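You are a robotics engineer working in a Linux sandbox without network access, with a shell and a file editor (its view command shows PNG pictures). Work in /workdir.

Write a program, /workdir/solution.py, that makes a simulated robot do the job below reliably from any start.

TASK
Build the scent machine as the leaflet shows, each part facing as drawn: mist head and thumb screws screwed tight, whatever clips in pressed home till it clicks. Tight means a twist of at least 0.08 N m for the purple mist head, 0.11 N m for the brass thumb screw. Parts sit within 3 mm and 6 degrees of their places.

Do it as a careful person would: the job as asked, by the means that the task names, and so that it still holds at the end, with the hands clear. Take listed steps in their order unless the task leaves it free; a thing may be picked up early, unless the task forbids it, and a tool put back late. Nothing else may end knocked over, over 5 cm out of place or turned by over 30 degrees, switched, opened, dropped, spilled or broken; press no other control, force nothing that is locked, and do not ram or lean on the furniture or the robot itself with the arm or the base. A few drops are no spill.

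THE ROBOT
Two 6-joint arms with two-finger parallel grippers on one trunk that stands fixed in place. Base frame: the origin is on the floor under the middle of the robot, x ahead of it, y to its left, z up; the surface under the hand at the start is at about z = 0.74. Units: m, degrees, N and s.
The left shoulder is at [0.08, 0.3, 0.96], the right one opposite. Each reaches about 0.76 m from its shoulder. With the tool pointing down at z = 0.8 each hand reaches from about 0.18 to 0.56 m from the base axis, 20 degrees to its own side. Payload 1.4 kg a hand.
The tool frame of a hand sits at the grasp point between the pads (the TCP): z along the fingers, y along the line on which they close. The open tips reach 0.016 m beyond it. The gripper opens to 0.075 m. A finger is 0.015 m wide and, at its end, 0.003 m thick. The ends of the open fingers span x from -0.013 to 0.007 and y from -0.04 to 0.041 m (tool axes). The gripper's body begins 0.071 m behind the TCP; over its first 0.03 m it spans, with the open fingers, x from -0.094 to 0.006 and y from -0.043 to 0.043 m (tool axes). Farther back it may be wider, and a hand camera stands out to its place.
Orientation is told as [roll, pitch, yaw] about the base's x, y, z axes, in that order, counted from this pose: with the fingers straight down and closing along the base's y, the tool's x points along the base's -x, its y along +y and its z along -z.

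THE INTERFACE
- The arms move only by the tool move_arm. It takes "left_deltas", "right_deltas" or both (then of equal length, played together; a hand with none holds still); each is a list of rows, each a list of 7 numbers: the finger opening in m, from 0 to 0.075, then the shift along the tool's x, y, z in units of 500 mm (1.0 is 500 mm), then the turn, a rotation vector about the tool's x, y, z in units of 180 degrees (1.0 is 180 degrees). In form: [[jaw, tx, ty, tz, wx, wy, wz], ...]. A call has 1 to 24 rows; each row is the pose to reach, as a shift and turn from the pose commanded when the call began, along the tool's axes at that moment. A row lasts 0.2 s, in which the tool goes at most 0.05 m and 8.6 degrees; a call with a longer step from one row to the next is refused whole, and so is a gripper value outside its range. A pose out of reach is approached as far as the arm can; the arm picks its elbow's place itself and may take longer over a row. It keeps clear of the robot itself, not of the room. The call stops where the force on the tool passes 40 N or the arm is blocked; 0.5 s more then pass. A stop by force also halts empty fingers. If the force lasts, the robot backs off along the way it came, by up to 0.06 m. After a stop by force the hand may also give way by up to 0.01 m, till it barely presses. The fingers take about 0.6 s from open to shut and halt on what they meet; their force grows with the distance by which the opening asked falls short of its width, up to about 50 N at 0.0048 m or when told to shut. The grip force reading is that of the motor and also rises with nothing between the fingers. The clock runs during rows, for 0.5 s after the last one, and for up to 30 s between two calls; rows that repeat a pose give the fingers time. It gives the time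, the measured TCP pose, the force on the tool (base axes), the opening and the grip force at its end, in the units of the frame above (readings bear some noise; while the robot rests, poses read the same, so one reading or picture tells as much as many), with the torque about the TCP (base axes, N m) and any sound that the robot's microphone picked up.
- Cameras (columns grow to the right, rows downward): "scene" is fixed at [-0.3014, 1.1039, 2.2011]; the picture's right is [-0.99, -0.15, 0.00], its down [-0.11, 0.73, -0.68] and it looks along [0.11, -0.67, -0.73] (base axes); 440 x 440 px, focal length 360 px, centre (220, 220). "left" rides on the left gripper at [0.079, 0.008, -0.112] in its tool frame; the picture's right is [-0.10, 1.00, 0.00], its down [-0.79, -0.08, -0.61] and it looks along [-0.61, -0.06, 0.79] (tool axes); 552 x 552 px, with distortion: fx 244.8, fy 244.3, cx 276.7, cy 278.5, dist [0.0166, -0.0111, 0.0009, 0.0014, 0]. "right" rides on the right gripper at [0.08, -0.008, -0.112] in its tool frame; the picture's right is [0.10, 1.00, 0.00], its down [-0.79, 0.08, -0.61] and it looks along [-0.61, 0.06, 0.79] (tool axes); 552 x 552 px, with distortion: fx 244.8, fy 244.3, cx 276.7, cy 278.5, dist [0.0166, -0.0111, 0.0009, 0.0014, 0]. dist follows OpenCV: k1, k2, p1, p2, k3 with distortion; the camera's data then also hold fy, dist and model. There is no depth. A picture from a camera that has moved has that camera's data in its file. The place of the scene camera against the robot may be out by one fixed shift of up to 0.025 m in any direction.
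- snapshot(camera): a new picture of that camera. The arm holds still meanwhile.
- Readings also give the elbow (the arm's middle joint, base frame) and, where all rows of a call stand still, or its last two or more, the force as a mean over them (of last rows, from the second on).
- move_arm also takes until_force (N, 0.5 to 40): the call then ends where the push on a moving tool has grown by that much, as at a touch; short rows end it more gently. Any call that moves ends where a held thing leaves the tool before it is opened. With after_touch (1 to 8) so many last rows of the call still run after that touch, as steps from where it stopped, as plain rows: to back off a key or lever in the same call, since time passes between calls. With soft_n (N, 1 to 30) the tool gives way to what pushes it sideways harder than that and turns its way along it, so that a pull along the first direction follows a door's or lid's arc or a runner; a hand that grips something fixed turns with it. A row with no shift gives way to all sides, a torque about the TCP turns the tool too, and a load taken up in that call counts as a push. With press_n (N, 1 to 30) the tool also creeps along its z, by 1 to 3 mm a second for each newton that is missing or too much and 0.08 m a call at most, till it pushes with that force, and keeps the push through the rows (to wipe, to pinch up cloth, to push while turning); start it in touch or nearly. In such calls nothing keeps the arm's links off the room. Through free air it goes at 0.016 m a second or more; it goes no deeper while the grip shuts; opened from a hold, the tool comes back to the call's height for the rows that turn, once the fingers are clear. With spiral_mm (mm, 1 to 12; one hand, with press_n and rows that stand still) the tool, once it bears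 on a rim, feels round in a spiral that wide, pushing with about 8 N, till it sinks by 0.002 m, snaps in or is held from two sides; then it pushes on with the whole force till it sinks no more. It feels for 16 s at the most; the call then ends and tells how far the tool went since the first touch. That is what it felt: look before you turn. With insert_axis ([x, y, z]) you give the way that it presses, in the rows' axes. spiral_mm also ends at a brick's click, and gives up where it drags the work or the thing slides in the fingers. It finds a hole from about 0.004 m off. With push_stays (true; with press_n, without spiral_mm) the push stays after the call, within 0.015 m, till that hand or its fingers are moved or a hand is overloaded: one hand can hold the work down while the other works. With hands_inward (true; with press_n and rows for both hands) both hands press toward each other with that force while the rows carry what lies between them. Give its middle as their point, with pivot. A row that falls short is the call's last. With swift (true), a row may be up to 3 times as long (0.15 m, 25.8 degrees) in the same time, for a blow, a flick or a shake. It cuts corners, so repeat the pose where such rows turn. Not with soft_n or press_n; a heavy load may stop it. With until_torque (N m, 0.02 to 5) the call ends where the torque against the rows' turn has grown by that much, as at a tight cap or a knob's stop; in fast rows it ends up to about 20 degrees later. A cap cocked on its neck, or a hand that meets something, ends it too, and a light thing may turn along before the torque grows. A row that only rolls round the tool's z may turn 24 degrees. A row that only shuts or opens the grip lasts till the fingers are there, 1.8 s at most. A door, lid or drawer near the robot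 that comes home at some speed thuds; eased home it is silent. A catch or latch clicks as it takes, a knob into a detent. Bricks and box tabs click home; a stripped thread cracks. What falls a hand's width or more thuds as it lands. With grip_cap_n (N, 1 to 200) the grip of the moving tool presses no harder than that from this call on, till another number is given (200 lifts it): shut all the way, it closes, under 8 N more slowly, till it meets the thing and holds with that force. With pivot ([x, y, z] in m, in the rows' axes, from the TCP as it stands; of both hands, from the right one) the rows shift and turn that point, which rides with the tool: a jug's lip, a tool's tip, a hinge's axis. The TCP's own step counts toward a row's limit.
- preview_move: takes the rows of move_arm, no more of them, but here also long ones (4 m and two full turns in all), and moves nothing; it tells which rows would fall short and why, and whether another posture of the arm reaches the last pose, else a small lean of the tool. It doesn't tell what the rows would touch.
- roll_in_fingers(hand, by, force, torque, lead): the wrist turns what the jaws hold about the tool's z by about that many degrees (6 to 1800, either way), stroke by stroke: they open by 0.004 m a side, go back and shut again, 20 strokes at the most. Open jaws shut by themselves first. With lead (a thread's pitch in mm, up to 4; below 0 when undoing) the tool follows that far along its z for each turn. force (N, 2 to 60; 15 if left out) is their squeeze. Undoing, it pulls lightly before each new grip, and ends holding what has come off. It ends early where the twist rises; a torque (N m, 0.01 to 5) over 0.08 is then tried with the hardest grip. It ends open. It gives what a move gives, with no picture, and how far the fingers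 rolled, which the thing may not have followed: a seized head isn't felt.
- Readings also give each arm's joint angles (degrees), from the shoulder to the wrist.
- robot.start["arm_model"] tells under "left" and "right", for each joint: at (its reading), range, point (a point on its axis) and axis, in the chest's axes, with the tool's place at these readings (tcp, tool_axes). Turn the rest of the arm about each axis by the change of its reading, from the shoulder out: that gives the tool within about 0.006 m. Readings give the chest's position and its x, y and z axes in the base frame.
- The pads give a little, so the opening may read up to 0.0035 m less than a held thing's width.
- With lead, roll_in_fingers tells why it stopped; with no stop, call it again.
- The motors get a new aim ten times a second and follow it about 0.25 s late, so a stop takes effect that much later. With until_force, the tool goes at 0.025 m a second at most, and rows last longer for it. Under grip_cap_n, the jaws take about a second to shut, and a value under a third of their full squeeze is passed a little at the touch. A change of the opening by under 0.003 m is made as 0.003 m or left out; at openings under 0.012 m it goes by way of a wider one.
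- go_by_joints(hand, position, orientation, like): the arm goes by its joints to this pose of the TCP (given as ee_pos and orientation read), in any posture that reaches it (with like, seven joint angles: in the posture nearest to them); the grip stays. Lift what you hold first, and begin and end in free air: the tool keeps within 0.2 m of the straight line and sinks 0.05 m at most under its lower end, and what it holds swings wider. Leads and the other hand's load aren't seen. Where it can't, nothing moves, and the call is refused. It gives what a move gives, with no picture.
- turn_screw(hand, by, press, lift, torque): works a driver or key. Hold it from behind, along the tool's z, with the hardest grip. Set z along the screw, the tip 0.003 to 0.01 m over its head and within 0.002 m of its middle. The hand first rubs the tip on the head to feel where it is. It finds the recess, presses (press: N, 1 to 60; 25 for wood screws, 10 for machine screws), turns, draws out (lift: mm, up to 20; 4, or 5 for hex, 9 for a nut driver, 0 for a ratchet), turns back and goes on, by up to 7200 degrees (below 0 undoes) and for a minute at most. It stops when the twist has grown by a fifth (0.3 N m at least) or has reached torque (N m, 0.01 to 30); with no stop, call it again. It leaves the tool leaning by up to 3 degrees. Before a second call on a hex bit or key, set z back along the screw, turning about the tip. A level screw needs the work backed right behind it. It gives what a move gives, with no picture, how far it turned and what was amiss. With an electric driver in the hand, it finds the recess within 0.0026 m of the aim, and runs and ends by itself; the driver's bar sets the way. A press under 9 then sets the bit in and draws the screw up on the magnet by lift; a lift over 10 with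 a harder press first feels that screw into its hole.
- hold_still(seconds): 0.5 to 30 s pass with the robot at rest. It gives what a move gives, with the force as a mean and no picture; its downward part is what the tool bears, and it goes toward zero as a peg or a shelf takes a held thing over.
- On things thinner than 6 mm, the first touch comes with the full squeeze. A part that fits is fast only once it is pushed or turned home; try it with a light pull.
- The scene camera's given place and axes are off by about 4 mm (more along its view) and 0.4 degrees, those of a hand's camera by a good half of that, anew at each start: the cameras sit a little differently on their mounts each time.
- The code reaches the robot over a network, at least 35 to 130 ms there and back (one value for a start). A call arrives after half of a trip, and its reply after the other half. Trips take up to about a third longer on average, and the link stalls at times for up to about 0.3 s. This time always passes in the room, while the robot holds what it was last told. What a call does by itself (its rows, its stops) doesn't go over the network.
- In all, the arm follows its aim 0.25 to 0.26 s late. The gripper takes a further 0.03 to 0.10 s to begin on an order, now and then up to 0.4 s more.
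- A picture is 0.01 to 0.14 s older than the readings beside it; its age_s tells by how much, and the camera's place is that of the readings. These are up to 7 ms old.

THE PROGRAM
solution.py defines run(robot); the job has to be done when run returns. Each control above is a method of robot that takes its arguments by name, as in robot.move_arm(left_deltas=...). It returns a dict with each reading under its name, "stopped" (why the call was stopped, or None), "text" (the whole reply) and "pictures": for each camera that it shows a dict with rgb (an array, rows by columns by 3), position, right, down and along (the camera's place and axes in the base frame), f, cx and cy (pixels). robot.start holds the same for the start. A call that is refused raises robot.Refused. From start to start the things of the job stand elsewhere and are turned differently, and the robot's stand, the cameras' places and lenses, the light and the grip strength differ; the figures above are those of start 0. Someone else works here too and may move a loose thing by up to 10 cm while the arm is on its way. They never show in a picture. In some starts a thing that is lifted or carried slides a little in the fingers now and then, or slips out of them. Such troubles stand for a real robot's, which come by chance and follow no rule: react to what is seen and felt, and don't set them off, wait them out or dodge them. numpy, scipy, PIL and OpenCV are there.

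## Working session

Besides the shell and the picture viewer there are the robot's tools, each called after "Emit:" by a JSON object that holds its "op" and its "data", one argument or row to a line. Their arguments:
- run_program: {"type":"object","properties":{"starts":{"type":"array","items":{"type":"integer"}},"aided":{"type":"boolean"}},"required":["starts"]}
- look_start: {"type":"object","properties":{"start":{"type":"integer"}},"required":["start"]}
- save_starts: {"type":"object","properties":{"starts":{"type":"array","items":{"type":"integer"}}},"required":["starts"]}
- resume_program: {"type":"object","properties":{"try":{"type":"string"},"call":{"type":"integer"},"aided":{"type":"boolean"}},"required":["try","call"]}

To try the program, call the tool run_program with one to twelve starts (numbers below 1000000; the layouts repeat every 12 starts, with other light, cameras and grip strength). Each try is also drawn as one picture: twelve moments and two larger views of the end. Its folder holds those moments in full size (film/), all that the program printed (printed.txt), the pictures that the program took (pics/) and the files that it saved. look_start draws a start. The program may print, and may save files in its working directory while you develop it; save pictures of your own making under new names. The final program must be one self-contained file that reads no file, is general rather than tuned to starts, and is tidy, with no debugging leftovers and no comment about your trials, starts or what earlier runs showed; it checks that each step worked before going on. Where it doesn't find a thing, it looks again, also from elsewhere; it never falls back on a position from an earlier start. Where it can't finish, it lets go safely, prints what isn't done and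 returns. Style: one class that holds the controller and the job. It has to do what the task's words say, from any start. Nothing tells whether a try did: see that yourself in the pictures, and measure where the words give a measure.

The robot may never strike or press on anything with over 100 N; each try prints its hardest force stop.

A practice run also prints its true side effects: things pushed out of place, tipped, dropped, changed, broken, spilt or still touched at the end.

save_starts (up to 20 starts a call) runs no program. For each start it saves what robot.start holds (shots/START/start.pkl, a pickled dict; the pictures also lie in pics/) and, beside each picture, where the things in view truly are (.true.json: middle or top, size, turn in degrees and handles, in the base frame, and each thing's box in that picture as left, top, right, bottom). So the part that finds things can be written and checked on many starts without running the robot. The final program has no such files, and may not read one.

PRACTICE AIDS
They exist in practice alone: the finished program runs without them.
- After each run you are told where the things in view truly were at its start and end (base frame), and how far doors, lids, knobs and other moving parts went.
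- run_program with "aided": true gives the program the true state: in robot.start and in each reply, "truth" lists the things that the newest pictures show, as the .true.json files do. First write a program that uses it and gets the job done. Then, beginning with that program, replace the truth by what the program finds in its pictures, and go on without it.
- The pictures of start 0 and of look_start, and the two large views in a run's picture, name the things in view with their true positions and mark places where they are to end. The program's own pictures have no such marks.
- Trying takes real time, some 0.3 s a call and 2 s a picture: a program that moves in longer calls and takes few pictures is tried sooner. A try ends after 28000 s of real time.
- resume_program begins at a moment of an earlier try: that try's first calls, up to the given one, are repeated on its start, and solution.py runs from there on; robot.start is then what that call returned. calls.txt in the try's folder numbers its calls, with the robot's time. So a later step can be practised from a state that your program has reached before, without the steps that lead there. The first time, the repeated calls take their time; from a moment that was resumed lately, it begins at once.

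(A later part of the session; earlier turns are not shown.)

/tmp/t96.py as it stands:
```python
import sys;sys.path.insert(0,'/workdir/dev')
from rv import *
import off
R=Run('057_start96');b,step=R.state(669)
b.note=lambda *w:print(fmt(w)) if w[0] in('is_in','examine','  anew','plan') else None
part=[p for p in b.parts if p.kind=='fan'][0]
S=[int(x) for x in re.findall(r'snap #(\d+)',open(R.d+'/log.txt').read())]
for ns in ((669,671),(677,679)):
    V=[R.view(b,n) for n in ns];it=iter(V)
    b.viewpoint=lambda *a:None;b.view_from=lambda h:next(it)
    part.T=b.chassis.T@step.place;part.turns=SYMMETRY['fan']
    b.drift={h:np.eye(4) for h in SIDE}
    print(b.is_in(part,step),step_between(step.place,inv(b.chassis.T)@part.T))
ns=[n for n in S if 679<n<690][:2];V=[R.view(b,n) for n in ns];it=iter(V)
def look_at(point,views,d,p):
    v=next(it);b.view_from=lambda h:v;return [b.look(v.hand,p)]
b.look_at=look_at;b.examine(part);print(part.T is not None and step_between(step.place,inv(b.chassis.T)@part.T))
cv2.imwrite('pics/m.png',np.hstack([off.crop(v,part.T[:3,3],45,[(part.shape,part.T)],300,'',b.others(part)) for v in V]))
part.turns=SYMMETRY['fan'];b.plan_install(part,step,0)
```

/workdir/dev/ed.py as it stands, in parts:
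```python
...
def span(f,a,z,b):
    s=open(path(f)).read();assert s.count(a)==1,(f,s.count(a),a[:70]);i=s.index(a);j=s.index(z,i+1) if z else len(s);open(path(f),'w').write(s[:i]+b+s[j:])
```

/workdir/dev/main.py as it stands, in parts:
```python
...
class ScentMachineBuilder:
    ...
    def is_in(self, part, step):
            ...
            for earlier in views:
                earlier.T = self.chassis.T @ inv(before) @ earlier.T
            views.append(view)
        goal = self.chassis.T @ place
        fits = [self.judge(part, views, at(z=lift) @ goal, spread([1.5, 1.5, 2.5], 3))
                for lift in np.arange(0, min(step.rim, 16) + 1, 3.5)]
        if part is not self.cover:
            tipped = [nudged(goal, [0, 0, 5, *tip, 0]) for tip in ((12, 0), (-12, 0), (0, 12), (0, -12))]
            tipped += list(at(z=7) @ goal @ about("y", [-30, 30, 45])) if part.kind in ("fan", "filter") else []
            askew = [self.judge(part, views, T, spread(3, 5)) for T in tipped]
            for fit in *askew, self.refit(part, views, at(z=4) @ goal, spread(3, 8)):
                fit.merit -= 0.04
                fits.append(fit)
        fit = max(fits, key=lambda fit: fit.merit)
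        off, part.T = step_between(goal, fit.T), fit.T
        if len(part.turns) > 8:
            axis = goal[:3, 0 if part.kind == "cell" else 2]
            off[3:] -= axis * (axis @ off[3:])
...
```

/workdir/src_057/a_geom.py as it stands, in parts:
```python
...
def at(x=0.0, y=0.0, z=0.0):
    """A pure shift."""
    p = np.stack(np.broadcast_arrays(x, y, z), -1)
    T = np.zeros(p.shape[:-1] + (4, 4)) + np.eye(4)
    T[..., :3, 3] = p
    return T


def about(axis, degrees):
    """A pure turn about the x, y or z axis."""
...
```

View /workdir/pics/m.png

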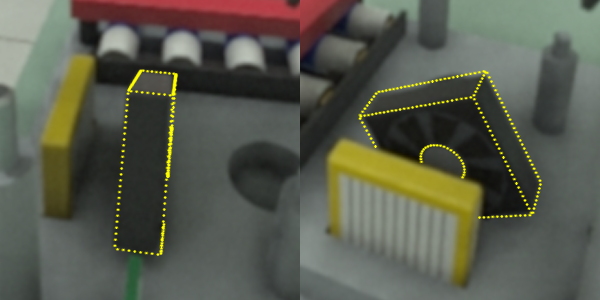

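```bash
cd /workdir/dev; cat > /tmp/e2.py <<'E'
from ed import *
span('r','''            tipped += list(at(z=7)''','''            askew = [''','''            if part.kind in ("fan", "filter"):  # these may stand on a corner in their slots
                cornered = step.place @ at([5, -5, 0], 0, 7) @ about("y", [-30, 30, 45]) @ inv(step.place)
                tipped += list(self.chassis.T @ cornered @ place)
''')
E
PYTHONPATH=. python3 /tmp/e2.py; cd ..; python3 dev/build.py; python3 /tmp/t96.py; cat dev/build.py; cat src/a_geom.py
```

```text
is_in fan 0.69 0.67 [  0.58  -5.43   6.1  -30.01   0.54  -0.3 ]
False [  5.43   0.62   6.1   -0.32 -30.02  -0.3 ]
is_in fan 0.56 0.52 [  0.77  -5.71   5.87 -26.33  -1.38   0.09]
False [  5.71   0.82   5.87   1.62 -26.32   0.09]
examine fan 0.69 0.60 [ 0.04  0.57  0.25 -3.87  0.84 -1.55]
  anew (0.32, 0.15, ([ -2.73,  -7.67,   5.04,  11.39,  32.97, 136.24]))
  anew (0.33, 0.15, ([ -3.54,  -6.84,   4.93,  10.15,  33.95, 140.41]))
[  5.13   0.85   6.12   0.47 -30.21  -1.19]
plan fan 2.68  left [] 40 [-0.   -3.39 22.57] tilts 31.93 10.00 z 27.00 [2.7, 21.3, 2.7, 21.3]
"""python3 dev/build.py [final]: joins src/*.py into dev/main.py (and, with 'final', strips #DBG lines into solution.py)"""
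import glob,sys
src=''.join(open(f).read() for f in sorted(glob.glob('/workdir/src/[a-z]_*.py')))
open('/workdir/dev/main.py','w').write(src)
if 'final' in sys.argv:
    open('/workdir/solution.py','w').write(''.join(l for l in src.splitlines(True) if '#DBG' not in l).rstrip()+'\n')
"""Builds the scent machine with two arms, guided by the hand cameras.

Lengths are in mm and angles in degrees, in the robot's base axes with the table top at z = 0.
Poses are 4x4 matrices; most helpers also take stacks of them.
"""
from functools import lru_cache, partial
from itertools import islice, product
from types import SimpleNamespace

import cv2
import numpy as np
from numpy.linalg import inv, norm
from scipy.ndimage import distance_transform_edt
from scipy.optimize import least_squares
from scipy.spatial.transform import Rotation

# ---------------------------------------------------------------- rigid motions


def at(x=0.0, y=0.0, z=0.0):
    """A pure shift."""
    p = np.stack(np.broadcast_arrays(x, y, z), -1)
    T = np.zeros(p.shape[:-1] + (4, 4)) + np.eye(4)
    T[..., :3, 3] = p
    return T


def about(axis, degrees):
    """A pure turn about the x, y or z axis."""
    a, k = np.radians(degrees), "xyz".index(axis)
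    i, j = (k + 1) % 3, (k + 2) % 3
    T = np.zeros(np.shape(a) + (4, 4)) + np.eye(4)
    T[..., i, i] = T[..., j, j] = np.cos(a)
    T[..., j, i], T[..., i, j] = np.sin(a), -np.sin(a)
    return T


def apply(T, points):
    return points @ np.swapaxes(T[..., :3, :3], -1, -2) + T[..., None, :3, 3]


def nudged(T, step):
    """T shifted by step[:3] and turned about its own origin by the rotation vector step[3:]."""
    step = np.asarray(step, float)
    turn = Rotation.from_rotvec(step[..., 3:].reshape(-1, 3), degrees=True).as_matrix()
    out = at(*np.moveaxis(T[..., :3, 3] + step[..., :3], -1, 0))
    out[..., :3, :3] = turn.reshape(step.shape[:-1] + (3, 3)) @ T[..., :3, :3]
    return out


def step_between(A, B):
    """The step with which nudged() takes A to B."""
    turn = B[..., :3, :3] @ np.swapaxes(A[..., :3, :3], -1, -2)
    w = Rotation.from_matrix(turn.reshape(-1, 3, 3)).as_rotvec(degrees=True)
    return np.concatenate([B[..., :3, 3] - A[..., :3, 3], w.reshape(turn.shape[:-1])], -1)


def apart(A, B):
    """Distance and angle between two poses."""
    step = step_between(A, B)
    return norm(step[..., :3], axis=-1), norm(step[..., 3:], axis=-1)


def unit(v):
    return v / (norm(v, axis=-1, keepdims=True) + 1e-12)


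def slope(v):
    """The angle of a unit vector from straight up."""
    return np.degrees(np.arccos(np.clip(v[..., 2], -1, 1)))


def levelled(T, z):
    """T set upright at the height z."""
    return at(T[0, 3], T[1, 3], z) @ about("z", np.degrees(np.arctan2(T[1, 0], T[0, 0])))


def spread(shift, turn):
    """A pose covariance from standard deviations (numbers, or one for each axis)."""
    return np.diag(np.r_[np.ones(3) * shift, np.ones(3) * turn] ** 2)


def carried(cov, T, point):
    """The covariance of the pose T, given in its own axes, as it bears on something fixed to T at that point."""
    lever = np.eye(6)
    lever[:3, 3:] = np.radians(np.cross(point - T[:3, 3], np.eye(3)))
    lever = lever @ np.kron(np.eye(2), T[:3, :3])
    return lever @ cov @ lever.T


# ---------------------------------------------------------------- the arms

SIDE = {"left": 1.0, "right": -1.0}
OTHER = {"left": "right", "right": "left"}
TABLE_HEIGHT = 740.0
DOWN = about("y", 180)
JOINT_MIN = np.array([-148.0, -88, 26, -87, 3, -117])
JOINT_MAX = np.array([173.0, 118, 143, 87, 177, 117])  # with the elbow folded farther, the hand meets the body
SHOULDER_X, SHOULDER_Y, SHOULDER_Z, SHOULDER_OUT = 60.0, 300.0, 220.0, 20.0
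UPPER_ARM, FOREARM, FOREARM_RISE, WRIST = 264.0, 245.0, 60.0, 74.0
WRIST_TO_TCP = np.array([44.0, 0.0, 166.3])
JOINT_STIFFNESS = np.array([80.0, 80, 80, 11, 11, 11])  # N m for each radian


def forward(hand, q):
    """The tool pose for six joint angles."""
    s = SIDE[hand]
    q1, q2, q3, q4, q5, q6 = np.moveaxis(np.asarray(q, float), -1, 0)
    return (at(SHOULDER_X, s * SHOULDER_Y, SHOULDER_Z) @ about("z", -s * q1) @ at(SHOULDER_OUT)
            @ about("y", q2) @ at(z=UPPER_ARM) @ about("y", q3 - 90) @ at(FOREARM, 0, FOREARM_RISE)
            @ about("y", q4 - 90) @ at(z=-WRIST) @ about("x", s * (q5 - 90)) @ about("z", s * q6)
            @ DOWN @ at(*WRIST_TO_TCP))


def inverse(hand, T, least_bend=0.0):
    """Joint angles for a tool pose, and the room left to the limits (below 0: out of reach)."""
    s, R = SIDE[hand], T[..., :3, :3]
    wrist = T[..., :3, 3] - R @ WRIST_TO_TCP - [SHOULDER_X, s * SHOULDER_Y, SHOULDER_Z]
    heading = np.arctan2(wrist[..., 1], wrist[..., 0])
    c, n = np.cos(heading), np.sin(heading)

    def in_arm_plane(v):
        return v[..., 0] * c + v[..., 1] * n, v[..., 1] * c - v[..., 0] * n, v[..., 2]

    out, left, up = in_arm_plane(R[..., 2])
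    roll, pitch = np.arcsin(np.clip(left, -1, 1)), np.arctan2(-out, -up)
    cp, sp = np.cos(pitch), np.sin(pitch)
    out, left, up = in_arm_plane(-R[..., 0])
    spin = np.arctan2(left * np.cos(roll) + (out * sp + up * cp) * np.sin(roll), out * cp - up * sp)
    reach = np.hypot(wrist[..., 0], wrist[..., 1]) - SHOULDER_OUT + WRIST * sp
    height = wrist[..., 2] + WRIST * cp
    lower, span = np.hypot(FOREARM, FOREARM_RISE), np.hypot(reach, height)
    bend = np.arccos(np.clip((span ** 2 - UPPER_ARM ** 2 - lower ** 2) / (2 * UPPER_ARM * lower),
                             -1, np.cos(np.radians(least_bend))))
    q2 = np.arctan2(reach, height) - np.arctan2(lower * np.sin(bend), UPPER_ARM + lower * np.cos(bend))
    q3 = bend + np.arctan2(FOREARM_RISE, FOREARM)
    q = np.degrees(np.stack([-s * heading, q2, q3, pitch + np.pi - q2 - q3, np.pi / 2 + s * roll, s * spin], -1))
    return q, np.minimum(np.minimum(q - JOINT_MIN, JOINT_MAX - q).min(-1), UPPER_ARM + lower - span)


def nearest_joints(hand, T):
    """Joint angles within the limits that bring the tool to T, or near it with the elbow still bent."""
    return np.clip(inverse(hand, T, 14)[0], JOINT_MIN, JOINT_MAX)


def joint_give(hand, q, point):
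    """How far the soft joints give for each newton with which a point, given in the tool's axes, bears down."""
    z = apply(forward(hand, q + 0.01 * np.eye(7, 6)), point[None])[:, 0, 2]
    levers = np.degrees((z[6] - z[:6]) / 0.01) / 1000
    return np.degrees(levers / JOINT_STIFFNESS)


def joint_errors(errors, q):
    """What the joint readings miss: an offset each, and the give of the arm under its own weight."""
    upper = np.sin(np.radians(q[..., 1]))
    lower = np.sin(np.radians(q[..., 1] + q[..., 2] - 10))
    tool = np.sin(np.radians(q[..., 1] + q[..., 2] + q[..., 3]))
    load = np.stack([upper + 0.6 * lower + 0.25 * tool, lower + 0.4 * tool, tool], -1)
    out = errors[:6] + 0 * q
    out[..., 1:4] += errors[6:9] * load
    return out


def true_pose(hand, errors, q):
    """Where the tool truly is. errors: 6 joint offsets, 3 gives, the arm's shift, the fingers' nudge."""
    return at(*errors[9:12]) @ forward(hand, q + joint_errors(errors, q)) @ nudged(np.eye(4), errors[12:])


def joints_for(hand, errors, T):
    """The joint readings at which the tool is truly at T, and the room left to the limits."""
    q, room = inverse(hand, at(*-errors[9:12]) @ T @ inv(nudged(np.eye(4), errors[12:])))
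    q = q - joint_errors(errors, q - errors[:6])
    return q, np.minimum(room, np.minimum(q - JOINT_MIN, JOINT_MAX - q).min(-1))


# ---------------------------------------------------------------- solids made of convex pieces


def prism(low, high, colour, sharp=True, rims=True):
    """A convex piece between two rings of corners, both counter-clockwise seen from the second."""
    return SimpleNamespace(corners=np.array([low, high], float), colour=colour, sharp=sharp, rims=rims, depth=0)


def rectangle(x0, x1, y0, y1, z):
    return [(x0, y0, z), (x1, y0, z), (x1, y1, z), (x0, y1, z)]


def box(length, width, z0, z1, colour, x=0.0, y=0.0):
    sides = x - length / 2, x + length / 2, y - width / 2, y + width / 2
    return prism(rectangle(*sides, z0), rectangle(*sides, z1), colour)


def cylinder(diameter, z0, z1, colour, x=0.0, y=0.0, top=None):
    a = np.radians(np.arange(0, 360, 18) + 9)
    rings = [np.c_[x + 0.504 * d * np.cos(a), y + 0.504 * d * np.sin(a), 0 * a + z]
             for d, z in ((diameter, z0), (top or diameter, z1))]
    return prism(*rings, colour, sharp=False)


def disc(diameter, z, colour, x=0.0, y=0.0):
    """A round mark or hole on an upper face."""
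    return cylinder(diameter, z - 0.8, z + 0.1, colour, x, y)


def patch(length, width, z, colour, x=0.0, y=0.0):
    """A square-cornered mark or pocket on an upper face."""
    return box(length, width, z - 0.8, z + 0.1, colour, x, y)


def pocket(mark, depth):
    """Makes a mark the mouth of a pocket."""
    mark.depth = depth
    return mark


def placed(T, pieces):
    return [prism(*apply(T, p.corners), p.colour, p.sharp, p.rims) for p in pieces]


def solid(pieces, spacing=1.5):
    """Bounding planes and edge samples of a union of convex pieces."""
    planes, edges, count, faces = [], [], 0, 2 + max(piece.corners.shape[1] for piece in pieces)
    for piece in pieces:
        low, high = piece.corners
        n = len(low)
        ring, on = np.arange(n), (np.arange(n) + 1) % n
        side = unit(np.cross(low[on] - low, high - low))
        up = np.tile(unit(np.cross(low[1] - low[0], low[2] - low[1])), (n, 1))
        normals = np.r_[side, up[:1], -up[:1]]
        planes.append(np.resize(np.c_[normals, (normals * np.r_[low, high[:1], low[:1]]).sum(1)], (faces, 4)))
        kinds = [(on, on + n, side, side[on], (piece.sharp, False))]
        if piece.rims:
            kinds += [(ring, on, side, -up, (True, True)), (ring + n, on + n, side, up, (True, True))]
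        edges += [np.c_[a + count, b + count, n1, n2, np.tile(flags, (n, 1))] for a, b, n1, n2, flags in kinds]
        count += 2 * n
    corners, edges = np.concatenate([p.corners.reshape(-1, 3) for p in pieces]), np.concatenate(edges)
    length = norm(corners[edges[:, 1].astype(int)] - corners[edges[:, 0].astype(int)], axis=1)
    repeats = np.ceil(length / spacing).astype(int) * (length > 1 - 0.4 * edges[:, 9])
    share = np.concatenate([(np.arange(k) + 0.5) / k for k in repeats if k])
    edges, length = np.repeat(edges, repeats, 0), np.repeat(length / np.maximum(repeats, 1), repeats)
    ends = edges[:, :2].astype(int)
    along = corners[ends[:, 1]] - corners[ends[:, 0]]
    points = corners[ends[:, 0]] + share[:, None] * along
    centres = np.array([p.corners.mean((0, 1)) for p in pieces])
    shape = SimpleNamespace(pieces=pieces, planes=np.array(planes), corners=corners, centres=centres,
                            radii=np.array([norm(p.corners - c, axis=2).max() for p, c in zip(pieces, centres)]),
                            radius=norm(corners, axis=1).max(), templates=None)
    keep = depth_in(shape, points) < 0.3
    shape.points, shape.tangents, shape.lengths = points[keep], unit(along[keep]), length[keep]
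    shape.normals, shape.sharp = edges[keep, 2:8].reshape(-1, 2, 3), edges[keep, 8] > 0
    shape.ends, shape.share = ends[keep], share[keep]  #DBG
    return shape


def depth_in(shape, points):
    """How deep each point lies in a solid; below 0 it is at least that far outside."""
    flat = points.reshape(-1, 3)
    depth = [(planes[:, 3] - flat @ planes[:, :3].T).min(1) for planes in shape.planes]
    return np.max(depth, 0).reshape(points.shape[:-1])


def cast(shape, origins, rays):
    """How far each ray runs till it enters a solid, and which piece it meets there."""
    origins = np.broadcast_to(origins, rays.shape)
    along = rays @ shape.centres.T - (rays * origins).sum(1)[:, None]
    away = (shape.centres ** 2).sum(1) - 2 * origins @ shape.centres.T + (origins ** 2).sum(1)[:, None]
    i, k = np.nonzero(away - along ** 2 < shape.radii ** 2)
    planes = shape.planes[k]
    gap = planes[..., 3] - 0.05 - np.einsum("ijk,ik->ij", planes[..., :3], origins[i])
    rate = np.einsum("ijk,ik->ij", planes[..., :3], rays[i]) + 1e-12
    enter = np.where(rate < 0, gap / rate, 0).max(1)
    hit = enter < np.where(rate > 0, gap / rate, np.inf).min(1)
    run = np.full(along.shape, np.inf)
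    run[i[hit], k[hit]] = enter[hit]
    return run.min(1), run.argmin(1)


def skin(pieces, spacing):
    """Points strewn over the faces of some pieces."""
    points = []
    for piece in pieces:
        low, high = piece.corners
        rings = list(np.linspace(low, high, int(norm(high - low, axis=1).max() / spacing) + 2))
        for cap in piece.corners if piece.rims else ():
            rings += list(np.linspace(cap, cap * 0 + cap.mean(0), int(norm(cap.std(0)) / spacing) + 2)[1:])
        for ring in rings:
            for a, b in zip(ring, np.roll(ring, -1, 0)):
                points += list(np.linspace(a, b, int(norm(b - a) / spacing) + 1, endpoint=False))
    points = np.array(points)
    return points[np.unique(np.round(points / (0.6 * spacing)), axis=0, return_index=True)[1]]
```

```bash
cd /workdir; sed -n '1,71p;100,134p;176,310p' src/d_search.py | cut -c1-200
```

```text
TABLE_COLOUR = np.array([112.0, 138.0, 117.0])
# Each colour after white balance on the table: hue (None: neutral), its tolerance, ranges of saturation and value.
COLOURS = {
    None: (0, 0, 2, 2, 9, 9),
    "table": (131, 40, 0.11, 0.34, 0.2, 0.9),
    "grey": (None, 0, -1, 0.27, 0.15, 0.8),
    "white": (None, 0, -1, 0.2, 0.52, 9),
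    "pale": (None, 0, -1, 0.27, 0.28, 9),
    "black": (None, 0, -1, 0.4, 0.001, 0.27),
    "blue": (222, 18, 0.5, 2, 0.15, 9),
    "red": (356, 11, 0.5, 2, 0.2, 9),
    "green": (138, 22, 0.42, 2, 0.12, 9),
    "gold": (70, 35, 0.4, 2, 0.2, 9),
    "yellow": (53, 6, 0.55, 2, 0.35, 9),
    "brass": (43, 9, 0.55, 2, 0.2, 9),
    "orange": (21, 9, 0.72, 2, 0.42, 9),
    "brown": (20, 12, 0.35, 2, 0.2, 0.55),
    "wood": (30, 14, 0.3, 9, 0.2, 9),
    "purple": (275, 20, 0.4, 2, 0.15, 9),
}
COLOUR_INDEX = {name: k for k, name in enumerate(COLOURS)}
CONFUSED = {"brass": ["brass", "yellow", "gold"], "brown": ["brown", "orange", "wood"]}
SURE, LIKELY, POSSIBLE = 1.0, 0.6, 0.45  # merits of a fit
INNER, OUTER = 64, 48  # template points within and just around an outline


@lru_cache
def colour_table():
    """How well each RGB value, cut to 6 bits a channel, fits each colour."""
    rgb = (np.indices((64, 64, 64)).reshape(3, -1, 1).transpose(1, 2, 0) + 0.5) / 64
    h, s, v = cv2.cvtColor(rgb.astype("f4"), cv2.COLOR_RGB2HSV)[:, 0].T

    def ramp(x):
        return np.clip(x + 0.5, 0, 1)

    red, green, blue = rgb[:, 0].T
    neutral = ramp((0.1 - (green - (red + blue) / 2) / np.maximum(v, 0.3)) / 0.06)
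    fits = []
    for name, (hue, wide, s0, s1, v0, v1) in COLOURS.items():
        soft = 0.9 if name in ("white", "black") else 0.35
        fits.append((neutral if hue is None else ramp((wide - np.abs((h - hue + 180) % 360 - 180)) / (wide / 2 + 1)))
                    * ramp((s - s0) / (0.04 + 0.2 * abs(s0))) * ramp((s1 - s) / (0.04 + 0.2 * s1))
                    * ramp(np.log(v / v0) / soft) * ramp(np.log(v1 / v) / soft))
    return np.stack(fits, 1).astype("f4")


def table_gain(rgb):
    """The channel gains that give the table its usual colour, or None where too little of it shows."""
    pixels = cv2.blur(rgb[:330], (5, 5))[::4, ::4].reshape(-1, 3) + 1.0
    tint = np.log(pixels[:, ::2] / pixels[:, 1:2]) - np.log(TABLE_COLOUR[::2] / TABLE_COLOUR[1])
    fits = (np.abs(tint.mean(1)) < 0.1) & (np.abs(tint).max(1) < 0.22) & (pixels[:, 1] > 70)
    if fits.sum() < 1200:
        return None
    fits &= norm(tint - np.median(tint[fits], 0), axis=1) < 0.07
    return TABLE_COLOUR / np.median(pixels[fits], 0) if fits.sum() > 600 else None


def make_view(picture, gain, T):
    """An undistorted, white-balanced picture with the pose of its camera."""
    K = np.array([[picture["f"], 0, picture["cx"]], [0, picture["fy"], picture["cy"]], [0, 0, 1]])
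    size = picture["rgb"].shape[1], int(0.635 * len(picture["rgb"]))  # the gripper's body fills the rest
    lens = cv2.initUndistortRectifyMap(K, np.array(picture["dist"]), None, K, size, cv2.CV_32FC2)[0]
    image = cv2.remap((picture["rgb"] * gain).astype("f4"), lens, None, cv2.INTER_CUBIC)
    image = cv2.GaussianBlur(image, (0, 0), 0.5)
    bits = np.clip(cv2.GaussianBlur(image, (0, 0), 0.5) / 4, 0, 63).astype("i4")
    free = np.zeros(size[::-1], "u1")
    free[6:-6, 6:-6] = 1
    return SimpleNamespace(image=(64 * image).astype("i2"), codes=bits[..., 0] << 12 | bits[..., 1] << 6 | bits[..., 2],
                           free=free, T=T, focal=K[[0, 1], [0, 1]], centre=K[:2, 2], screens=())


def templates(shape):
    """For each viewing direction: points within the solid's outline and just around it, with their colours."""
    if shape.templates is None:
        colours = np.array([COLOUR_INDEX[p.colour] for p in shape.pieces])
        pitch, points, labels = 0.7 + shape.radius / 45, [], []
        for d in directions():
            axes = np.linalg.svd(d[None])[2][1:]
            flat = shape.corners @ axes.T
            a, b = np.meshgrid(*(np.arange(lo - 3 * pitch, hi + 3 * pitch, pitch)
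                                 for lo, hi in zip(flat.min(0), flat.max(0))))
            origins = np.c_[a.ravel(), b.ravel()] @ axes + d * shape.radius
            run, piece = cast(shape, origins, -d + 0 * origins)
            hit = np.isfinite(run)
            gap, (row, column) = distance_transform_edt(~hit.reshape(a.shape), return_indices=True)
            nearest = (row * a.shape[1] + column).ravel()
            usable = colours[piece[nearest]] > 0
            usable |= ~usable.any()
            weights = (hit & usable) * np.where(colours[piece] == COLOUR_INDEX["pale"], 4, 1)
            sets = np.repeat(np.arange(len(hit)), weights), np.flatnonzero(~hit & (gap.ravel() < 2.9))
            k = np.concatenate([s[np.linspace(0, len(s) - 1, n).astype(int)] for s, n in zip(sets, (INNER, OUTER))])
            points.append(origins[k] - d * run[nearest[k], None])
            labels.append(colours[piece[nearest[k]]])
        shape.templates = np.array(points), np.array(labels)
    return shape.templates


def main_colour(shape):
    return next(piece.colour for piece in shape.pieces if piece.colour not in (None, "grey"))


def colour_middle(shape):
    points, labels = templates(shape)
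    return points[:, :INNER][labels[:, :INNER] == COLOUR_INDEX[main_colour(shape)]].mean(0)


    along = np.subtract(*(project(view, apply(T, ends))[0] for ends in (points, points + shape.tangents[i])))
    ways = np.round(np.arctan2(along[:, 1], along[:, 0]) / (np.pi / 8)).astype(int) % 8
    dy, dx = np.gradient(view.image.astype("f4") / 64, axis=(0, 1))
    maps = []
    for angle in np.arange(8) * np.pi / 8:
        across, along = (norm(dy * np.cos(a) - dx * np.sin(a), axis=2) for a in (angle, angle + np.pi / 2))
        edges = cv2.dilate(np.clip((across - 2 * along - 1) / 5, 0, 1) * view.free, np.ones((3, 3)))
        maps.append(cv2.GaussianBlur(edges, (0, 0), 1.5))
    maps = np.array(maps)
    poses = nudged(T, rng.multivariate_normal(np.zeros(6), cov, 3000))
    poses, scores = climb(score, poses[np.argsort(-score(poses))[:12]], cov / 12, rng, 5)
    return poses[np.argsort(-scores)[:2]]


def holes_side(views, T):
    """The turn about its length that brings the bridge's model at T to have its holes where the views show them."""
    turns, scores = about("x", [0, 90, 180, 270]), []
    spots = np.array([(x + dx, dy, -7) for x in (-17, 17, -7, 7) for dx in (-1.5, 1.5) for dy in (-1.5, 1.5)])
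    for face in T @ turns:
        dark, weights = 0.2 + 0.05 * face[2, 2], 1.0
        for view in views:
            pixels = project(view, apply(face, spots))[0]
            facing = -face[:3, 2] @ unit(view.T[:3, 3] - face[:3, 3])
            if facing > 0.25 and pick_pixels(view.free, pixels).all():
                ends, middle = pick_pixels(view.image[..., 0], pixels).reshape(2, -1).mean(1)
                dark, weights = dark + 20 * facing * (1 - ends / middle), weights + 20 * facing
        scores.append(dark / weights)
    return turns[np.argmax(scores)]


def neck_side(views, T):
    """The turn about its body that brings the bottle's model at T to have its neck where the views show it."""
    body, neck, _ = SHAPES["bottle"].pieces
    turns = at(z=-5) @ np.r_[about("x", [0, 90, 180, 270]), about("y", [90, 270])] @ at(z=5)
    points, scores = apply(T @ turns, skin([neck], 3)), 0.06 * (T @ turns)[:, 2, 2]
    for view in views:
        pixels = project(view, points)[0]
        beside = pick_pixels(view.free > outline_mask(view, [body], T, 1), pixels)
        scores += (beside * (colour_table()[pick_pixels(view.codes, pixels), COLOUR_INDEX["brown"]] - 0.5)).mean(1)
    return turns[scores.argmax()]


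def spout_side(views, T):
    """The turn that stands the nozzle's upright model at T on its head, if near views show no spout on top."""
    spots, contrasts = apply(T, apply(about("z", np.arange(0, 360, 45)), np.array([[0.7, 0, 9.5], [3.9, 0, 9.5]]))), []
    for view in views:
        pixels, depth = project(view, spots)
        if T[2, 2] > 0.8 and depth.max() < 240 and pick_pixels(view.free, pixels).all():
            hole, ring = pick_pixels(view.image.sum(2), pixels).T
            contrasts.append(1 - hole.mean() / np.percentile(ring, 25))
    print("spout", np.round(contrasts, 2))  #DBG
    return at(z=-4) @ about("x", 180) @ at(z=4) if contrasts and max(contrasts) < 0.2 else np.eye(4)


def pleats_way(views, T):
    """The turn about its face that brings the filter's model at T to have its pleats run as the views show them."""
    steps, score = np.arange(-13, 13, 0.8), 0.3 * (abs(T[2, 2]) - abs(T[2, 0]))
    for view in views:
        facing = T[:3, 1] @ unit(view.T[:3, 3] - T[:3, 3])
        face = np.stack(np.broadcast_arrays(steps[:, None], 4 * np.sign(facing), steps), -1)
        shades = pick_pixels(view.image[..., 2], project(view, apply(T, face))[0])
        across, along = (np.median(np.abs(np.diff(shades.mean(axis)))) for axis in (1, 0))
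        score += facing ** 2 * (across - along) / (across + along + 20)
    return about("y", 90 * (score < 0))


def chips_side(views, T):
    """The half turn that brings the card's model at T to have its chips and contacts where the views show them."""
    scores = likeness(views, SHAPES["card"], T @ EITHER_WAY)
    return EITHER_WAY[scores.argmax() * (scores.max() > max(scores[0] + 0.04, 0.45))]


def right_way_up(kind, views, T, up=(0, 0, 1)):
    """A part's pose, put right by its small features where its outline fits in several ways, else with its top up."""
    side = dict(bridge=holes_side, bottle=neck_side, filter=pleats_way, nozzle=spout_side, card=chips_side).get(kind)
    poses = (T @ side(views, T) if side else T) @ LOOK_ALIKE.get(kind, np.eye(4)[None])
    return poses[(poses[:, :3, 2] @ up).argmax()]


def dips_in(image, size):
    """By how much each pixel is darker than those around it, within that size, on all sides."""
    slant = np.eye(int(0.35 * size) * 2 + 1)
    lines = np.ones((1, size)), np.ones((size, 1)), slant, slant[::-1]
    return np.min([cv2.morphologyEx(image, cv2.MORPH_CLOSE, line.astype("u1")) for line in lines], 0) - image


def signs_of(kind, view):
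    """How much each pixel suggests a part: by its colour, the nozzle also by its hole and the fan by its hub."""
    colour, grey = main_colour(SHAPES[kind]), view.image.min(2).astype("f4") / 64
    fits = colour_table()[view.codes, COLOUR_INDEX[colour]]
    signs = cv2.blur(fits, (3, 3))
    if colour in ("white", "black"):
        signs -= cv2.medianBlur((255 * fits).astype("u1"), 61) / 255
    if kind == "nozzle":
        return 0.25 * signs + cv2.dilate(np.clip(dips_in(grey, 13) / 50, 0, 1), np.ones((5, 5)))
    if kind == "fan":
        return 0.3 * signs + 2 * cv2.blur(fits, (35, 35)) * np.clip(dips_in(-cv2.blur(grey, (5, 5)), 31) / 50, 0, 1)
    return signs


def calibrate(errors, sightings, mounts):
    """Fits the arms' errors and the landmarks' places to all sightings of landmarks; gives the errors."""
    marks = list({id(s.thing): s.thing for s in sightings}.values())
    usual = np.r_[[2.0] * 6, [0.5] * 3, 4, 4, 6, [0.8] * 3, [0.15] * 3]
    stacks = []
    for k, hand in enumerate(SIDE):
        own = [s for s in sightings if s.hand == hand]
        if own:
            stacks.append((k, hand, np.array([s.q for s in own]), np.array([mounts[hand] @ s.seen for s in own]),
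                           [[m is s.thing for m in marks].index(True) for s in own],
                           np.array([np.linalg.cholesky(inv(s.cov)).T for s in own])))

    def places(x):
        return at(*x[36:].reshape(-1, 3).T[:2]) @ about("z", x[38::3])

    def misfit(x):
        parts = [x[:36] / np.tile(usual, 2)]
        for k, hand, q, seen, index, weight in stacks:
            off = step_between(places(x)[index], true_pose(hand, x[18 * k:18 * k + 18], q) @ seen)
            off = np.einsum("nij,nj->ni", weight, off)
            parts.append((off / (1 + (off ** 2).sum(1, keepdims=True) / robust) ** 0.25).ravel())
        return np.concatenate(parts)

    robust = 25.0
    start = [[m.T[0, 3], m.T[1, 3], np.degrees(np.arctan2(m.T[1, 0], m.T[0, 0]))] for m in marks]
    x = least_squares(misfit, np.r_[errors["left"], errors["right"], np.ravel(start)], max_nfev=20).x
    for mark, T in zip(marks, places(x)):
        mark.T = T
    return {"left": x[:18], "right": x[18:36]}
```

```bash
cd /workdir; ls runs/057_start97 | head -40 | tr '\n' ' '; sed -n '1,3p;300,304p' runs/057_start97/calls.txt | cut -c1-400; python3 dev/build.py final; python3 - <<'E'
import ast,re
s=open('/workdir/solution.py').read();t=ast.parse(s)
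print(len(s.splitlines()),'lines; long:',[(i+1,len(l)) for i,l in enumerate(s.splitlines()) if len(l)>120])
names=[n.id for n in ast.walk(t) if isinstance(n,ast.Name) and isinstance(n.ctx,ast.Load)]+[n.attr for n in ast.walk(t) if isinstance(n,ast.Attribute) and isinstance(n.ctx,ast.Load)]
for n in ast.walk(t):
    if isinstance(n,ast.FunctionDef):
        if n.name not in names:print('unused def',n.name)
        st={x.id for x in ast.walk(n) if isinstance(x,ast.Name) and isinstance(x.ctx,ast.Store)}|{a.arg for a in n.args.args}
        ld={x.id for x in ast.walk(n) if isinstance(x,ast.Name) and isinstance(x.ctx,ast.Load)}
        u=st-ld-{'_','self'}
        if u:print('unused local',n.name,u)
    if isinstance(n,(ast.Import,ast.ImportFrom)):
        for a in n.names:
            if (a.asname or a.name) not in names:print('unused import',a.name)
    if isinstance(n,ast.Attribute) and isinstance(n.ctx,ast.Store) and n.attr not in names:print('unused attr',n.attr)
    if isinstance(n,ast.keyword) and n.arg and n.arg not in names:print('kw',n.arg,end='; ')
for n in t.body:
    if isinstance(n,ast.Assign):
        for x in ast.walk(n.targets[0]):
            if isinstance(x,ast.Name) and x.id not in names:print('unused global',x.id)
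print(re.findall(r'self\.(?:note|picture|save|true)\(',s))
E
python3 -c "import pycodestyle" 2>&1 | tail -1
```

```text
c calls.txt ck_end.pkl ck_s0.pkl ck_s1.pkl ck_s10.pkl ck_s11.pkl ck_s12.pkl ck_s13.pkl ck_s14.pkl ck_s15.pkl ck_s16.pkl ck_s17.pkl ck_s2.pkl ck_s3.pkl ck_s4.pkl ck_s5.pkl ck_s6.pkl ck_s7.pkl ck_s8.pkl ck_s9.pkl ck_stock.pkl film film.png log.txt pics printed.txt solution.py 1 1.0 s go_by_joints
2 2.2 s go_by_joints
3 4.0 s move_arm
300 546.1 s move_arm
301 547.3 s move_arm
302 548.2 s move_arm
303 549.9 s move_arm
304 551.6 s move_arm
2652 lines; long: [(384, 122), (988, 124), (1033, 123), (1073, 121), (1194, 121), (1446, 123), (1745, 121), (1784, 125), (1857, 124), (1866, 122), (1901, 129), (1944, 128), (2010, 122), (2033, 125), (2083, 125), (2084, 130), (2158, 121), (2194, 121), (2309, 123), (2422, 127), (2454, 122)]
unused def __init__
kw max_nfev; kw default; kw default; kw grip_cap_n; kw default; kw grip_cap_n; kw until_torque; kw keepdims; kw return_index; kw return_indices; kw bridge; kw bottle; kw filter; kw nozzle; kw card; kw position; kw orientation; kw like; kw press_n; kw spiral_mm; kw insert_axis; kw endpoint; kw initial; kw keepdims; []
ModuleNotFoundError: No module named 'pycodestyle'
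```

```bash
cd /workdir; python3 dev/build.py; cp /tmp/sol_dev.py solution.py; cat solution.py; rm -rf src_060; cp -r src src_060; df -h /workdir | tail -1; free -m | head -2
```

```text
import sys;sys.path.insert(0,'/workdir/dev')
from devrun import *
def run(robot):
    Dev(Spy(robot)).go(-1,99)
    import resource;open('log.txt','a').write('RSS %d MB\n'%(resource.getrusage(0).ru_maxrss/1024))
/dev/vda        252G   18G   65G  21% /
               total        used        free      shared  buff/cache   available
Mem:            3984         414        3354          13         483        3570
```

Emit:
{"op": "run_program", "data": {
  "starts": [104,106,107,108,109,110,115,117,123],
  "aided": true
}}

```text
start 104: the program ran to its end; ended at 2505 s after 1495 calls; force stops 0; side effects: none; picture: runs/060_start104/film.png
truly, at the start (base frame, m): scent machine chassis middle [0.506, 0.051, 0.784], turned -93.0 degrees; black fan middle [0.401, -0.284, 0.76], turned 106.0 degrees; yellow air filter middle [0.471, -0.297, 0.768], turned -90.0 degrees; air pump middle [0.53, -0.134, 0.765], turned -171.0 degrees; square oil bottle middle [0.61, -0.298, 0.769], turned 176.0 degrees; white suction tube middle [0.464, -0.255, 0.769], turned 48.0 degrees; white cover middle [0.622, 0.349, 0.794], turned -89.0 degrees; blue cell middle [0.393, 0.465, 0.747], turned -81.0 degrees; blue cell middle [0.467, 0.429, 0.756], turned -89.0 degrees; blue cell middle [0.386, 0.295, 0.747], turned 133.0 degrees; blue cell middle [0.546, 0.496, 0.747], turned 0.0 degrees; red cell strap middle [0.518, 0.292, 0.751], turned 1.0 degrees; green circuit card middle [0.448, -0.121, 0.744], turned -113.0 degrees; orange air bridge middle [0.617, -0.184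, 0.753], turned -9.0 degrees; purple mist head middle [0.686, -0.133, 0.755], turned -12.0 degrees; brass thumb screw middle [0.663, -0.352, 0.758], turned 167.0 degrees
truly, at the end (base frame, m): scent machine chassis middle [0.436, 0.085, 0.784], turned -89.0 degrees; white cover middle [0.436, 0.085, 0.791], turned -89.0 degrees; brass thumb screw middle [0.484, 0.12, 0.819], turned -168.0 degrees; brass thumb screw middle [0.389, -0.011, 0.819], turned 143.0 degrees; silver nozzle middle [0.462, 0.017, 0.829], turned 27.0 degrees; black timer wheel middle [0.39, 0.04, 0.827], turned 151.0 degrees; machine parts board middle [0.553, 0.348, 0.745], turned -89.0 degrees

start 106: the program ran to its end; ended at 2605 s after 1563 calls; force stops 0; side effects: none; picture: runs/060_start106/film.png
truly, at the start (base frame, m): scent machine chassis middle [0.566, -0.055, 0.784], turned -6.0 degrees; black fan middle [0.451, -0.322, 0.766], turned 74.0 degrees; yellow air filter middle [0.403, -0.375, 0.768], turned -90.0 degrees; air pump middle [0.443, -0.374, 0.771], turned 125.0 degrees; square oil bottle middle [0.538, -0.33, 0.769], turned -90.0 degrees; white suction tube middle [0.649, -0.228, 0.763], turned 72.0 degrees; white cover middle [0.572, 0.235, 0.794], turned -90.0 degrees; blue cell middle [0.343, 0.294, 0.752], turned 147.0 degrees; blue cell middle [0.422, 0.252, 0.753], turned -147.0 degrees; blue cell middle [0.429, 0.378, 0.747], turned 1.0 degrees; blue cell middle [0.478, 0.318, 0.756], turned -90.0 degrees; red cell strap middle [0.467, 0.18, 0.751], turned 0.0 degrees; green circuit card middle [0.345, -0.269, 0.745], turned 75.0 degrees; orange air bridge middle [0.56, -0.433, 0.753], turned 177.0 degrees; purple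 mist head middle [0.625, -0.474, 0.761], turned 51.0 degrees; brass thumb screw middle [0.624, -0.339, 0.758], turned 33.0 degrees
truly, at the end (base frame, m): scent machine chassis middle [0.394, -0.091, 0.784], turned -90.0 degrees; white cover middle [0.394, -0.091, 0.791], turned -90.0 degrees; brass thumb screw middle [0.442, -0.057, 0.819], turned -174.0 degrees; brass thumb screw middle [0.346, -0.187, 0.819], turned -40.0 degrees; silver nozzle middle [0.419, -0.159, 0.83], turned -79.0 degrees; black timer wheel middle [0.347, -0.136, 0.827], turned 83.0 degrees; machine fittings board middle [0.503, -0.376, 0.763], turned -90.0 degrees; machine parts board middle [0.503, 0.234, 0.745], turned -90.0 degrees

start 107: the program ran to its end; ended at 2508 s after 1525 calls; force stops 0; side effects: none; picture: runs/060_start107/film.png
truly, at the start (base frame, m): scent machine chassis middle [0.587, 0.073, 0.784], turned -116.0 degrees; black fan middle [0.572, -0.387, 0.746], turned 6.0 degrees; yellow air filter middle [0.453, -0.225, 0.768], turned -90.0 degrees; air pump middle [0.597, -0.138, 0.771], turned -80.0 degrees; square oil bottle middle [0.657, -0.304, 0.769], turned 72.0 degrees; white suction tube middle [0.415, -0.221, 0.773], turned 169.0 degrees; white cover middle [0.622, 0.385, 0.794], turned -90.0 degrees; blue cell middle [0.521, 0.528, 0.747], turned 10.0 degrees; blue cell middle [0.452, 0.288, 0.753], turned -99.0 degrees; blue cell middle [0.565, 0.235, 0.747], turned 177.0 degrees; blue cell middle [0.419, 0.553, 0.747], turned -140.0 degrees; red cell strap middle [0.517, 0.33, 0.751], turned 0.0 degrees; green circuit card middle [0.551, -0.119, 0.75], turned -41.0 degrees; orange air bridge middle [0.509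, -0.166, 0.753], turned -104.0 degrees; purple mist head middle [0.479, -0.303, 0.761], turned 25.0 degrees; brass thumb screw middle [0.462, -0.371, 0.752], turned 155.0 degrees
truly, at the end (base frame, m): scent machine chassis middle [0.432, 0.035, 0.784], turned -89.0 degrees; white cover middle [0.432, 0.036, 0.791], turned -89.0 degrees; brass thumb screw middle [0.385, -0.061, 0.819], turned 76.0 degrees; brass thumb screw middle [0.48, 0.07, 0.819], turned -160.0 degrees; silver nozzle middle [0.458, -0.032, 0.828], turned 37.0 degrees; black timer wheel middle [0.386, -0.01, 0.827], turned -153.0 degrees; machine parts board middle [0.555, 0.377, 0.745], turned -89.0 degrees

start 108: the program ran to its end; ended at 2576 s after 1565 calls; force stops 0; side effects: none; picture: runs/060_start108/film.png
truly, at the start (base frame, m): scent machine chassis middle [0.51, -0.123, 0.784], turned 97.0 degrees; black fan middle [0.524, -0.286, 0.76], turned 25.0 degrees; yellow air filter middle [0.412, -0.449, 0.768], turned -90.0 degrees; air pump middle [0.628, -0.402, 0.771], turned -40.0 degrees; square oil bottle middle [0.567, -0.437, 0.769], turned 28.0 degrees; white cover middle [0.572, 0.185, 0.794], turned -90.0 degrees; blue cell middle [0.343, 0.3, 0.747], turned -69.0 degrees; blue cell middle [0.42, 0.18, 0.753], turned 40.0 degrees; blue cell middle [0.448, 0.268, 0.756], turned -90.0 degrees; blue cell middle [0.428, 0.103, 0.753], turned 107.0 degrees; red cell strap middle [0.467, 0.13, 0.751], turned 0.0 degrees; green circuit card middle [0.361, -0.555, 0.746], turned -76.0 degrees; orange air bridge middle [0.46, -0.416, 0.753], turned 100.0 degrees; purple mist head middle [0.593, -0.338, 0.761], turned -168.0 degrees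; brass thumb screw middle [0.344, -0.45, 0.752], turned 67.0 degrees; silver nozzle middle [0.405, 0.333, 0.749], turned 165.0 degrees
truly, at the end (base frame, m): scent machine chassis middle [0.39, -0.091, 0.784], turned -92.0 degrees; white cover middle [0.389, -0.091, 0.791], turned -92.0 degrees; brass thumb screw middle [0.339, -0.186, 0.819], turned 162.0 degrees; brass thumb screw middle [0.439, -0.059, 0.819], turned -59.0 degrees; silver nozzle middle [0.412, -0.161, 0.829], turned 21.0 degrees; black timer wheel middle [0.341, -0.135, 0.827], turned 164.0 degrees; machine fittings board middle [0.512, -0.449, 0.763], turned -90.0 degrees; machine parts board middle [0.504, 0.185, 0.745], turned -90.0 degrees

start 109: the program ran to its end; ended at 2664 s after 1599 calls; force stops 0; side effects: none; picture: runs/060_start109/film.png
truly, at the start (base frame, m): scent machine chassis middle [0.575, -0.076, 0.784], turned 43.0 degrees; black fan middle [0.544, -0.309, 0.766], turned -104.0 degrees; yellow air filter middle [0.453, -0.375, 0.768], turned -90.0 degrees; air pump middle [0.395, -0.315, 0.765], turned 93.0 degrees; square oil bottle middle [0.48, -0.448, 0.769], turned 180.0 degrees; white suction tube middle [0.67, -0.288, 0.769], turned -111.0 degrees; white cover middle [0.622, 0.235, 0.794], turned -90.0 degrees; blue cell middle [0.404, 0.299, 0.755], turned 14.0 degrees; blue cell middle [0.46, 0.052, 0.747], turned 35.0 degrees; blue cell middle [0.384, 0.195, 0.747], turned 25.0 degrees; blue cell middle [0.499, 0.335, 0.758], turned -4.0 degrees; red cell strap middle [0.517, 0.18, 0.751], turned 0.0 degrees; orange air bridge middle [0.494, -0.279, 0.753], turned 55.0 degrees; purple mist head middle [0.605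, -0.406, 0.761], turned -170.0 degrees; brass thumb screw middle [0.423, -0.495, 0.758], turned 59.0 degrees; brass thumb screw middle [0.666, -0.446, 0.758], turned -125.0 degrees
truly, at the end (base frame, m): scent machine chassis middle [0.431, -0.079, 0.784], turned -90.0 degrees; white cover middle [0.431, -0.079, 0.791], turned -90.0 degrees; brass thumb screw middle [0.383, -0.175, 0.819], turned -34.0 degrees; brass thumb screw middle [0.479, -0.045, 0.819], turned 2.0 degrees; silver nozzle middle [0.456, -0.147, 0.829], turned 151.0 degrees; black timer wheel middle [0.384, -0.124, 0.827], turned 22.0 degrees; machine fittings board middle [0.553, -0.375, 0.763], turned -90.0 degrees

start 110: the program ran to its end; ended at 2810 s after 1640 calls; force stops 0; side effects: none; picture: runs/060_start110/film.png
truly, at the start (base frame, m): scent machine chassis middle [0.586, 0.016, 0.784], turned -174.0 degrees; black fan middle [0.573, -0.178, 0.766], turned -137.0 degrees; air pump middle [0.5, -0.233, 0.771], turned 98.0 degrees; square oil bottle middle [0.573, -0.339, 0.769], turned -124.0 degrees; white suction tube middle [0.62, -0.176, 0.751], turned -6.0 degrees; white cover middle [0.622, 0.335, 0.794], turned -90.0 degrees; blue cell middle [0.449, 0.295, 0.753], turned 59.0 degrees; blue cell middle [0.522, 0.483, 0.747], turned 9.0 degrees; blue cell middle [0.612, 0.492, 0.747], turned -5.0 degrees; blue cell middle [0.434, 0.435, 0.758], turned 67.0 degrees; red cell strap middle [0.517, 0.28, 0.751], turned 0.0 degrees; green circuit card middle [0.41, -0.137, 0.747], turned -69.0 degrees; orange air bridge middle [0.512, -0.121, 0.747], turned 3.0 degrees; purple mist head middle [0.711, -0.27, 0.755], turned -100.0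 degrees; brass thumb screw middle [0.396, -0.312, 0.752], turned 52.0 degrees; brass thumb screw middle [0.529, -0.457, 0.752], turned 97.0 degrees
truly, at the end (base frame, m): scent machine chassis middle [0.444, 0.032, 0.784], turned -88.0 degrees; white cover middle [0.445, 0.032, 0.791], turned -88.0 degrees; brass thumb screw middle [0.399, -0.066, 0.819], turned 72.0 degrees; brass thumb screw middle [0.491, 0.067, 0.819], turned 92.0 degrees; silver nozzle middle [0.472, -0.035, 0.828], turned -103.0 degrees; black timer wheel middle [0.399, -0.015, 0.827], turned 45.0 degrees; machine parts board middle [0.554, 0.335, 0.745], turned -90.0 degrees; machine fittings board middle [0.553, -0.275, 0.763], turned -90.0 degrees

start 115: the program ran to its end; ended at 2671 s after 1673 calls; force stops 0; side effects: none; picture: runs/060_start115/film.png
truly, at the start (base frame, m): scent machine chassis middle [0.536, -0.005, 0.784], turned -30.0 degrees; black fan middle [0.612, -0.446, 0.766], turned -31.0 degrees; air pump middle [0.692, -0.396, 0.771], turned -61.0 degrees; square oil bottle middle [0.622, -0.238, 0.769], turned -156.0 degrees; white suction tube middle [0.404, -0.195, 0.763], turned -110.0 degrees; white cover middle [0.622, 0.285, 0.794], turned -90.0 degrees; blue cell middle [0.47, 0.402, 0.758], turned 136.0 degrees; blue cell middle [0.438, 0.316, 0.755], turned 161.0 degrees; blue cell middle [0.448, 0.121, 0.747], turned 0.0 degrees; blue cell middle [0.528, 0.368, 0.756], turned -90.0 degrees; red cell strap middle [0.517, 0.23, 0.751], turned 0.0 degrees; green circuit card middle [0.534, -0.181, 0.744], turned 4.0 degrees; orange air bridge middle [0.557, -0.287, 0.753], turned 35.0 degrees; purple mist head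 middle [0.605, -0.348, 0.761], turned 152.0 degrees; brass thumb screw middle [0.704, -0.175, 0.752], turned 98.0 degrees; brass thumb screw middle [0.403, -0.322, 0.752], turned -86.0 degrees
truly, at the end (base frame, m): scent machine chassis middle [0.441, 0.021, 0.784], turned -90.0 degrees; white cover middle [0.441, 0.02, 0.791], turned -90.0 degrees; brass thumb screw middle [0.489, 0.055, 0.819], turned 47.0 degrees; brass thumb screw middle [0.393, -0.075, 0.819], turned -50.0 degrees; silver nozzle middle [0.465, -0.048, 0.829], turned -136.0 degrees; black timer wheel middle [0.394, -0.024, 0.827], turned 37.0 degrees; machine parts board middle [0.554, 0.283, 0.745], turned -90.0 degrees; machine fittings board middle [0.582, -0.338, 0.763], turned -88.0 degrees

start 117: the program ran to its end; ended at 2847 s after 1702 calls; force stops 0; side effects: none; picture: runs/060_start117/film.png
truly, at the start (base frame, m): scent machine chassis middle [0.532, -0.069, 0.784], turned 109.0 degrees; black fan middle [0.639, -0.338, 0.766], turned -105.0 degrees; yellow air filter middle [0.453, -0.375, 0.768], turned -90.0 degrees; air pump middle [0.709, -0.322, 0.765], turned -132.0 degrees; square oil bottle middle [0.499, -0.34, 0.769], turned -159.0 degrees; white suction tube middle [0.501, -0.288, 0.769], turned -125.0 degrees; white cover middle [0.622, 0.235, 0.794], turned -90.0 degrees; blue cell middle [0.396, 0.297, 0.753], turned -176.0 degrees; blue cell middle [0.471, 0.349, 0.758], turned -90.0 degrees; blue cell middle [0.456, 0.251, 0.753], turned -18.0 degrees; blue cell middle [0.489, 0.074, 0.747], turned -179.0 degrees; red cell strap middle [0.519, 0.199, 0.751], turned 166.0 degrees; green circuit card middle [0.703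, -0.407, 0.746], turned 90.0 degrees; orange air bridge middle [0.578, -0.381, 0.753], turned -35.0 degrees; purple mist head middle [0.61, -0.466, 0.761], turned -133.0 degrees; brass thumb screw middle [0.398, -0.253, 0.752], turned 115.0 degrees
truly, at the end (base frame, m): scent machine chassis middle [0.444, -0.079, 0.784], turned -90.0 degrees; white cover middle [0.444, -0.078, 0.791], turned -90.0 degrees; brass thumb screw middle [0.492, -0.045, 0.819], turned -123.0 degrees; brass thumb screw middle [0.395, -0.174, 0.819], turned -83.0 degrees; silver nozzle middle [0.469, -0.147, 0.829], turned -107.0 degrees; black timer wheel middle [0.397, -0.123, 0.827], turned -173.0 degrees; machine fittings board middle [0.553, -0.375, 0.763], turned -90.0 degrees; machine parts board middle [0.553, 0.235, 0.745], turned -90.0 degrees

start 123: the program ran to its end; ended at 2589 s after 1563 calls; force stops 0; side effects: none; picture: runs/060_start123/film.png
truly, at the start (base frame, m): scent machine chassis middle [0.537, -0.105, 0.784], turned 160.0 degrees; black fan middle [0.662, -0.35, 0.746], turned -56.0 degrees; yellow air filter middle [0.396, -0.413, 0.768], turned -89.0 degrees; air pump middle [0.661, -0.455, 0.765], turned 24.0 degrees; square oil bottle middle [0.562, -0.358, 0.769], turned 97.0 degrees; white suction tube middle [0.378, -0.536, 0.769], turned 54.0 degrees; white cover middle [0.572, 0.185, 0.794], turned -90.0 degrees; blue cell middle [0.447, 0.219, 0.753], turned 13.0 degrees; blue cell middle [0.381, 0.219, 0.756], turned 96.0 degrees; blue cell middle [0.398, 0.351, 0.747], turned 167.0 degrees; blue cell middle [0.478, 0.268, 0.756], turned -90.0 degrees; red cell strap middle [0.467, 0.13, 0.751],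 turned 0.0 degrees; orange air bridge middle [0.578, -0.502, 0.753], turned 88.0 degrees; purple mist head middle [0.517, -0.433, 0.761], turned -5.0 degrees; brass thumb screw middle [0.368, -0.355, 0.758], turned -166.0 degrees; silver nozzle middle [0.345, 0.084, 0.749], turned -158.0 degrees
truly, at the end (base frame, m): scent machine chassis middle [0.401, -0.114, 0.784], turned -93.0 degrees; white cover middle [0.401, -0.114, 0.791], turned -93.0 degrees; brass thumb screw middle [0.45, -0.083, 0.819], turned -89.0 degrees; brass thumb screw middle [0.349, -0.208, 0.819], turned 164.0 degrees; silver nozzle middle [0.423, -0.183, 0.829], turned 104.0 degrees; black timer wheel middle [0.352, -0.157, 0.827], turned -110.0 degrees; machine fittings board middle [0.496, -0.411, 0.763], turned -89.0 degrees; machine parts board middle [0.505, 0.185, 0.745], turned -90.0 degrees
```

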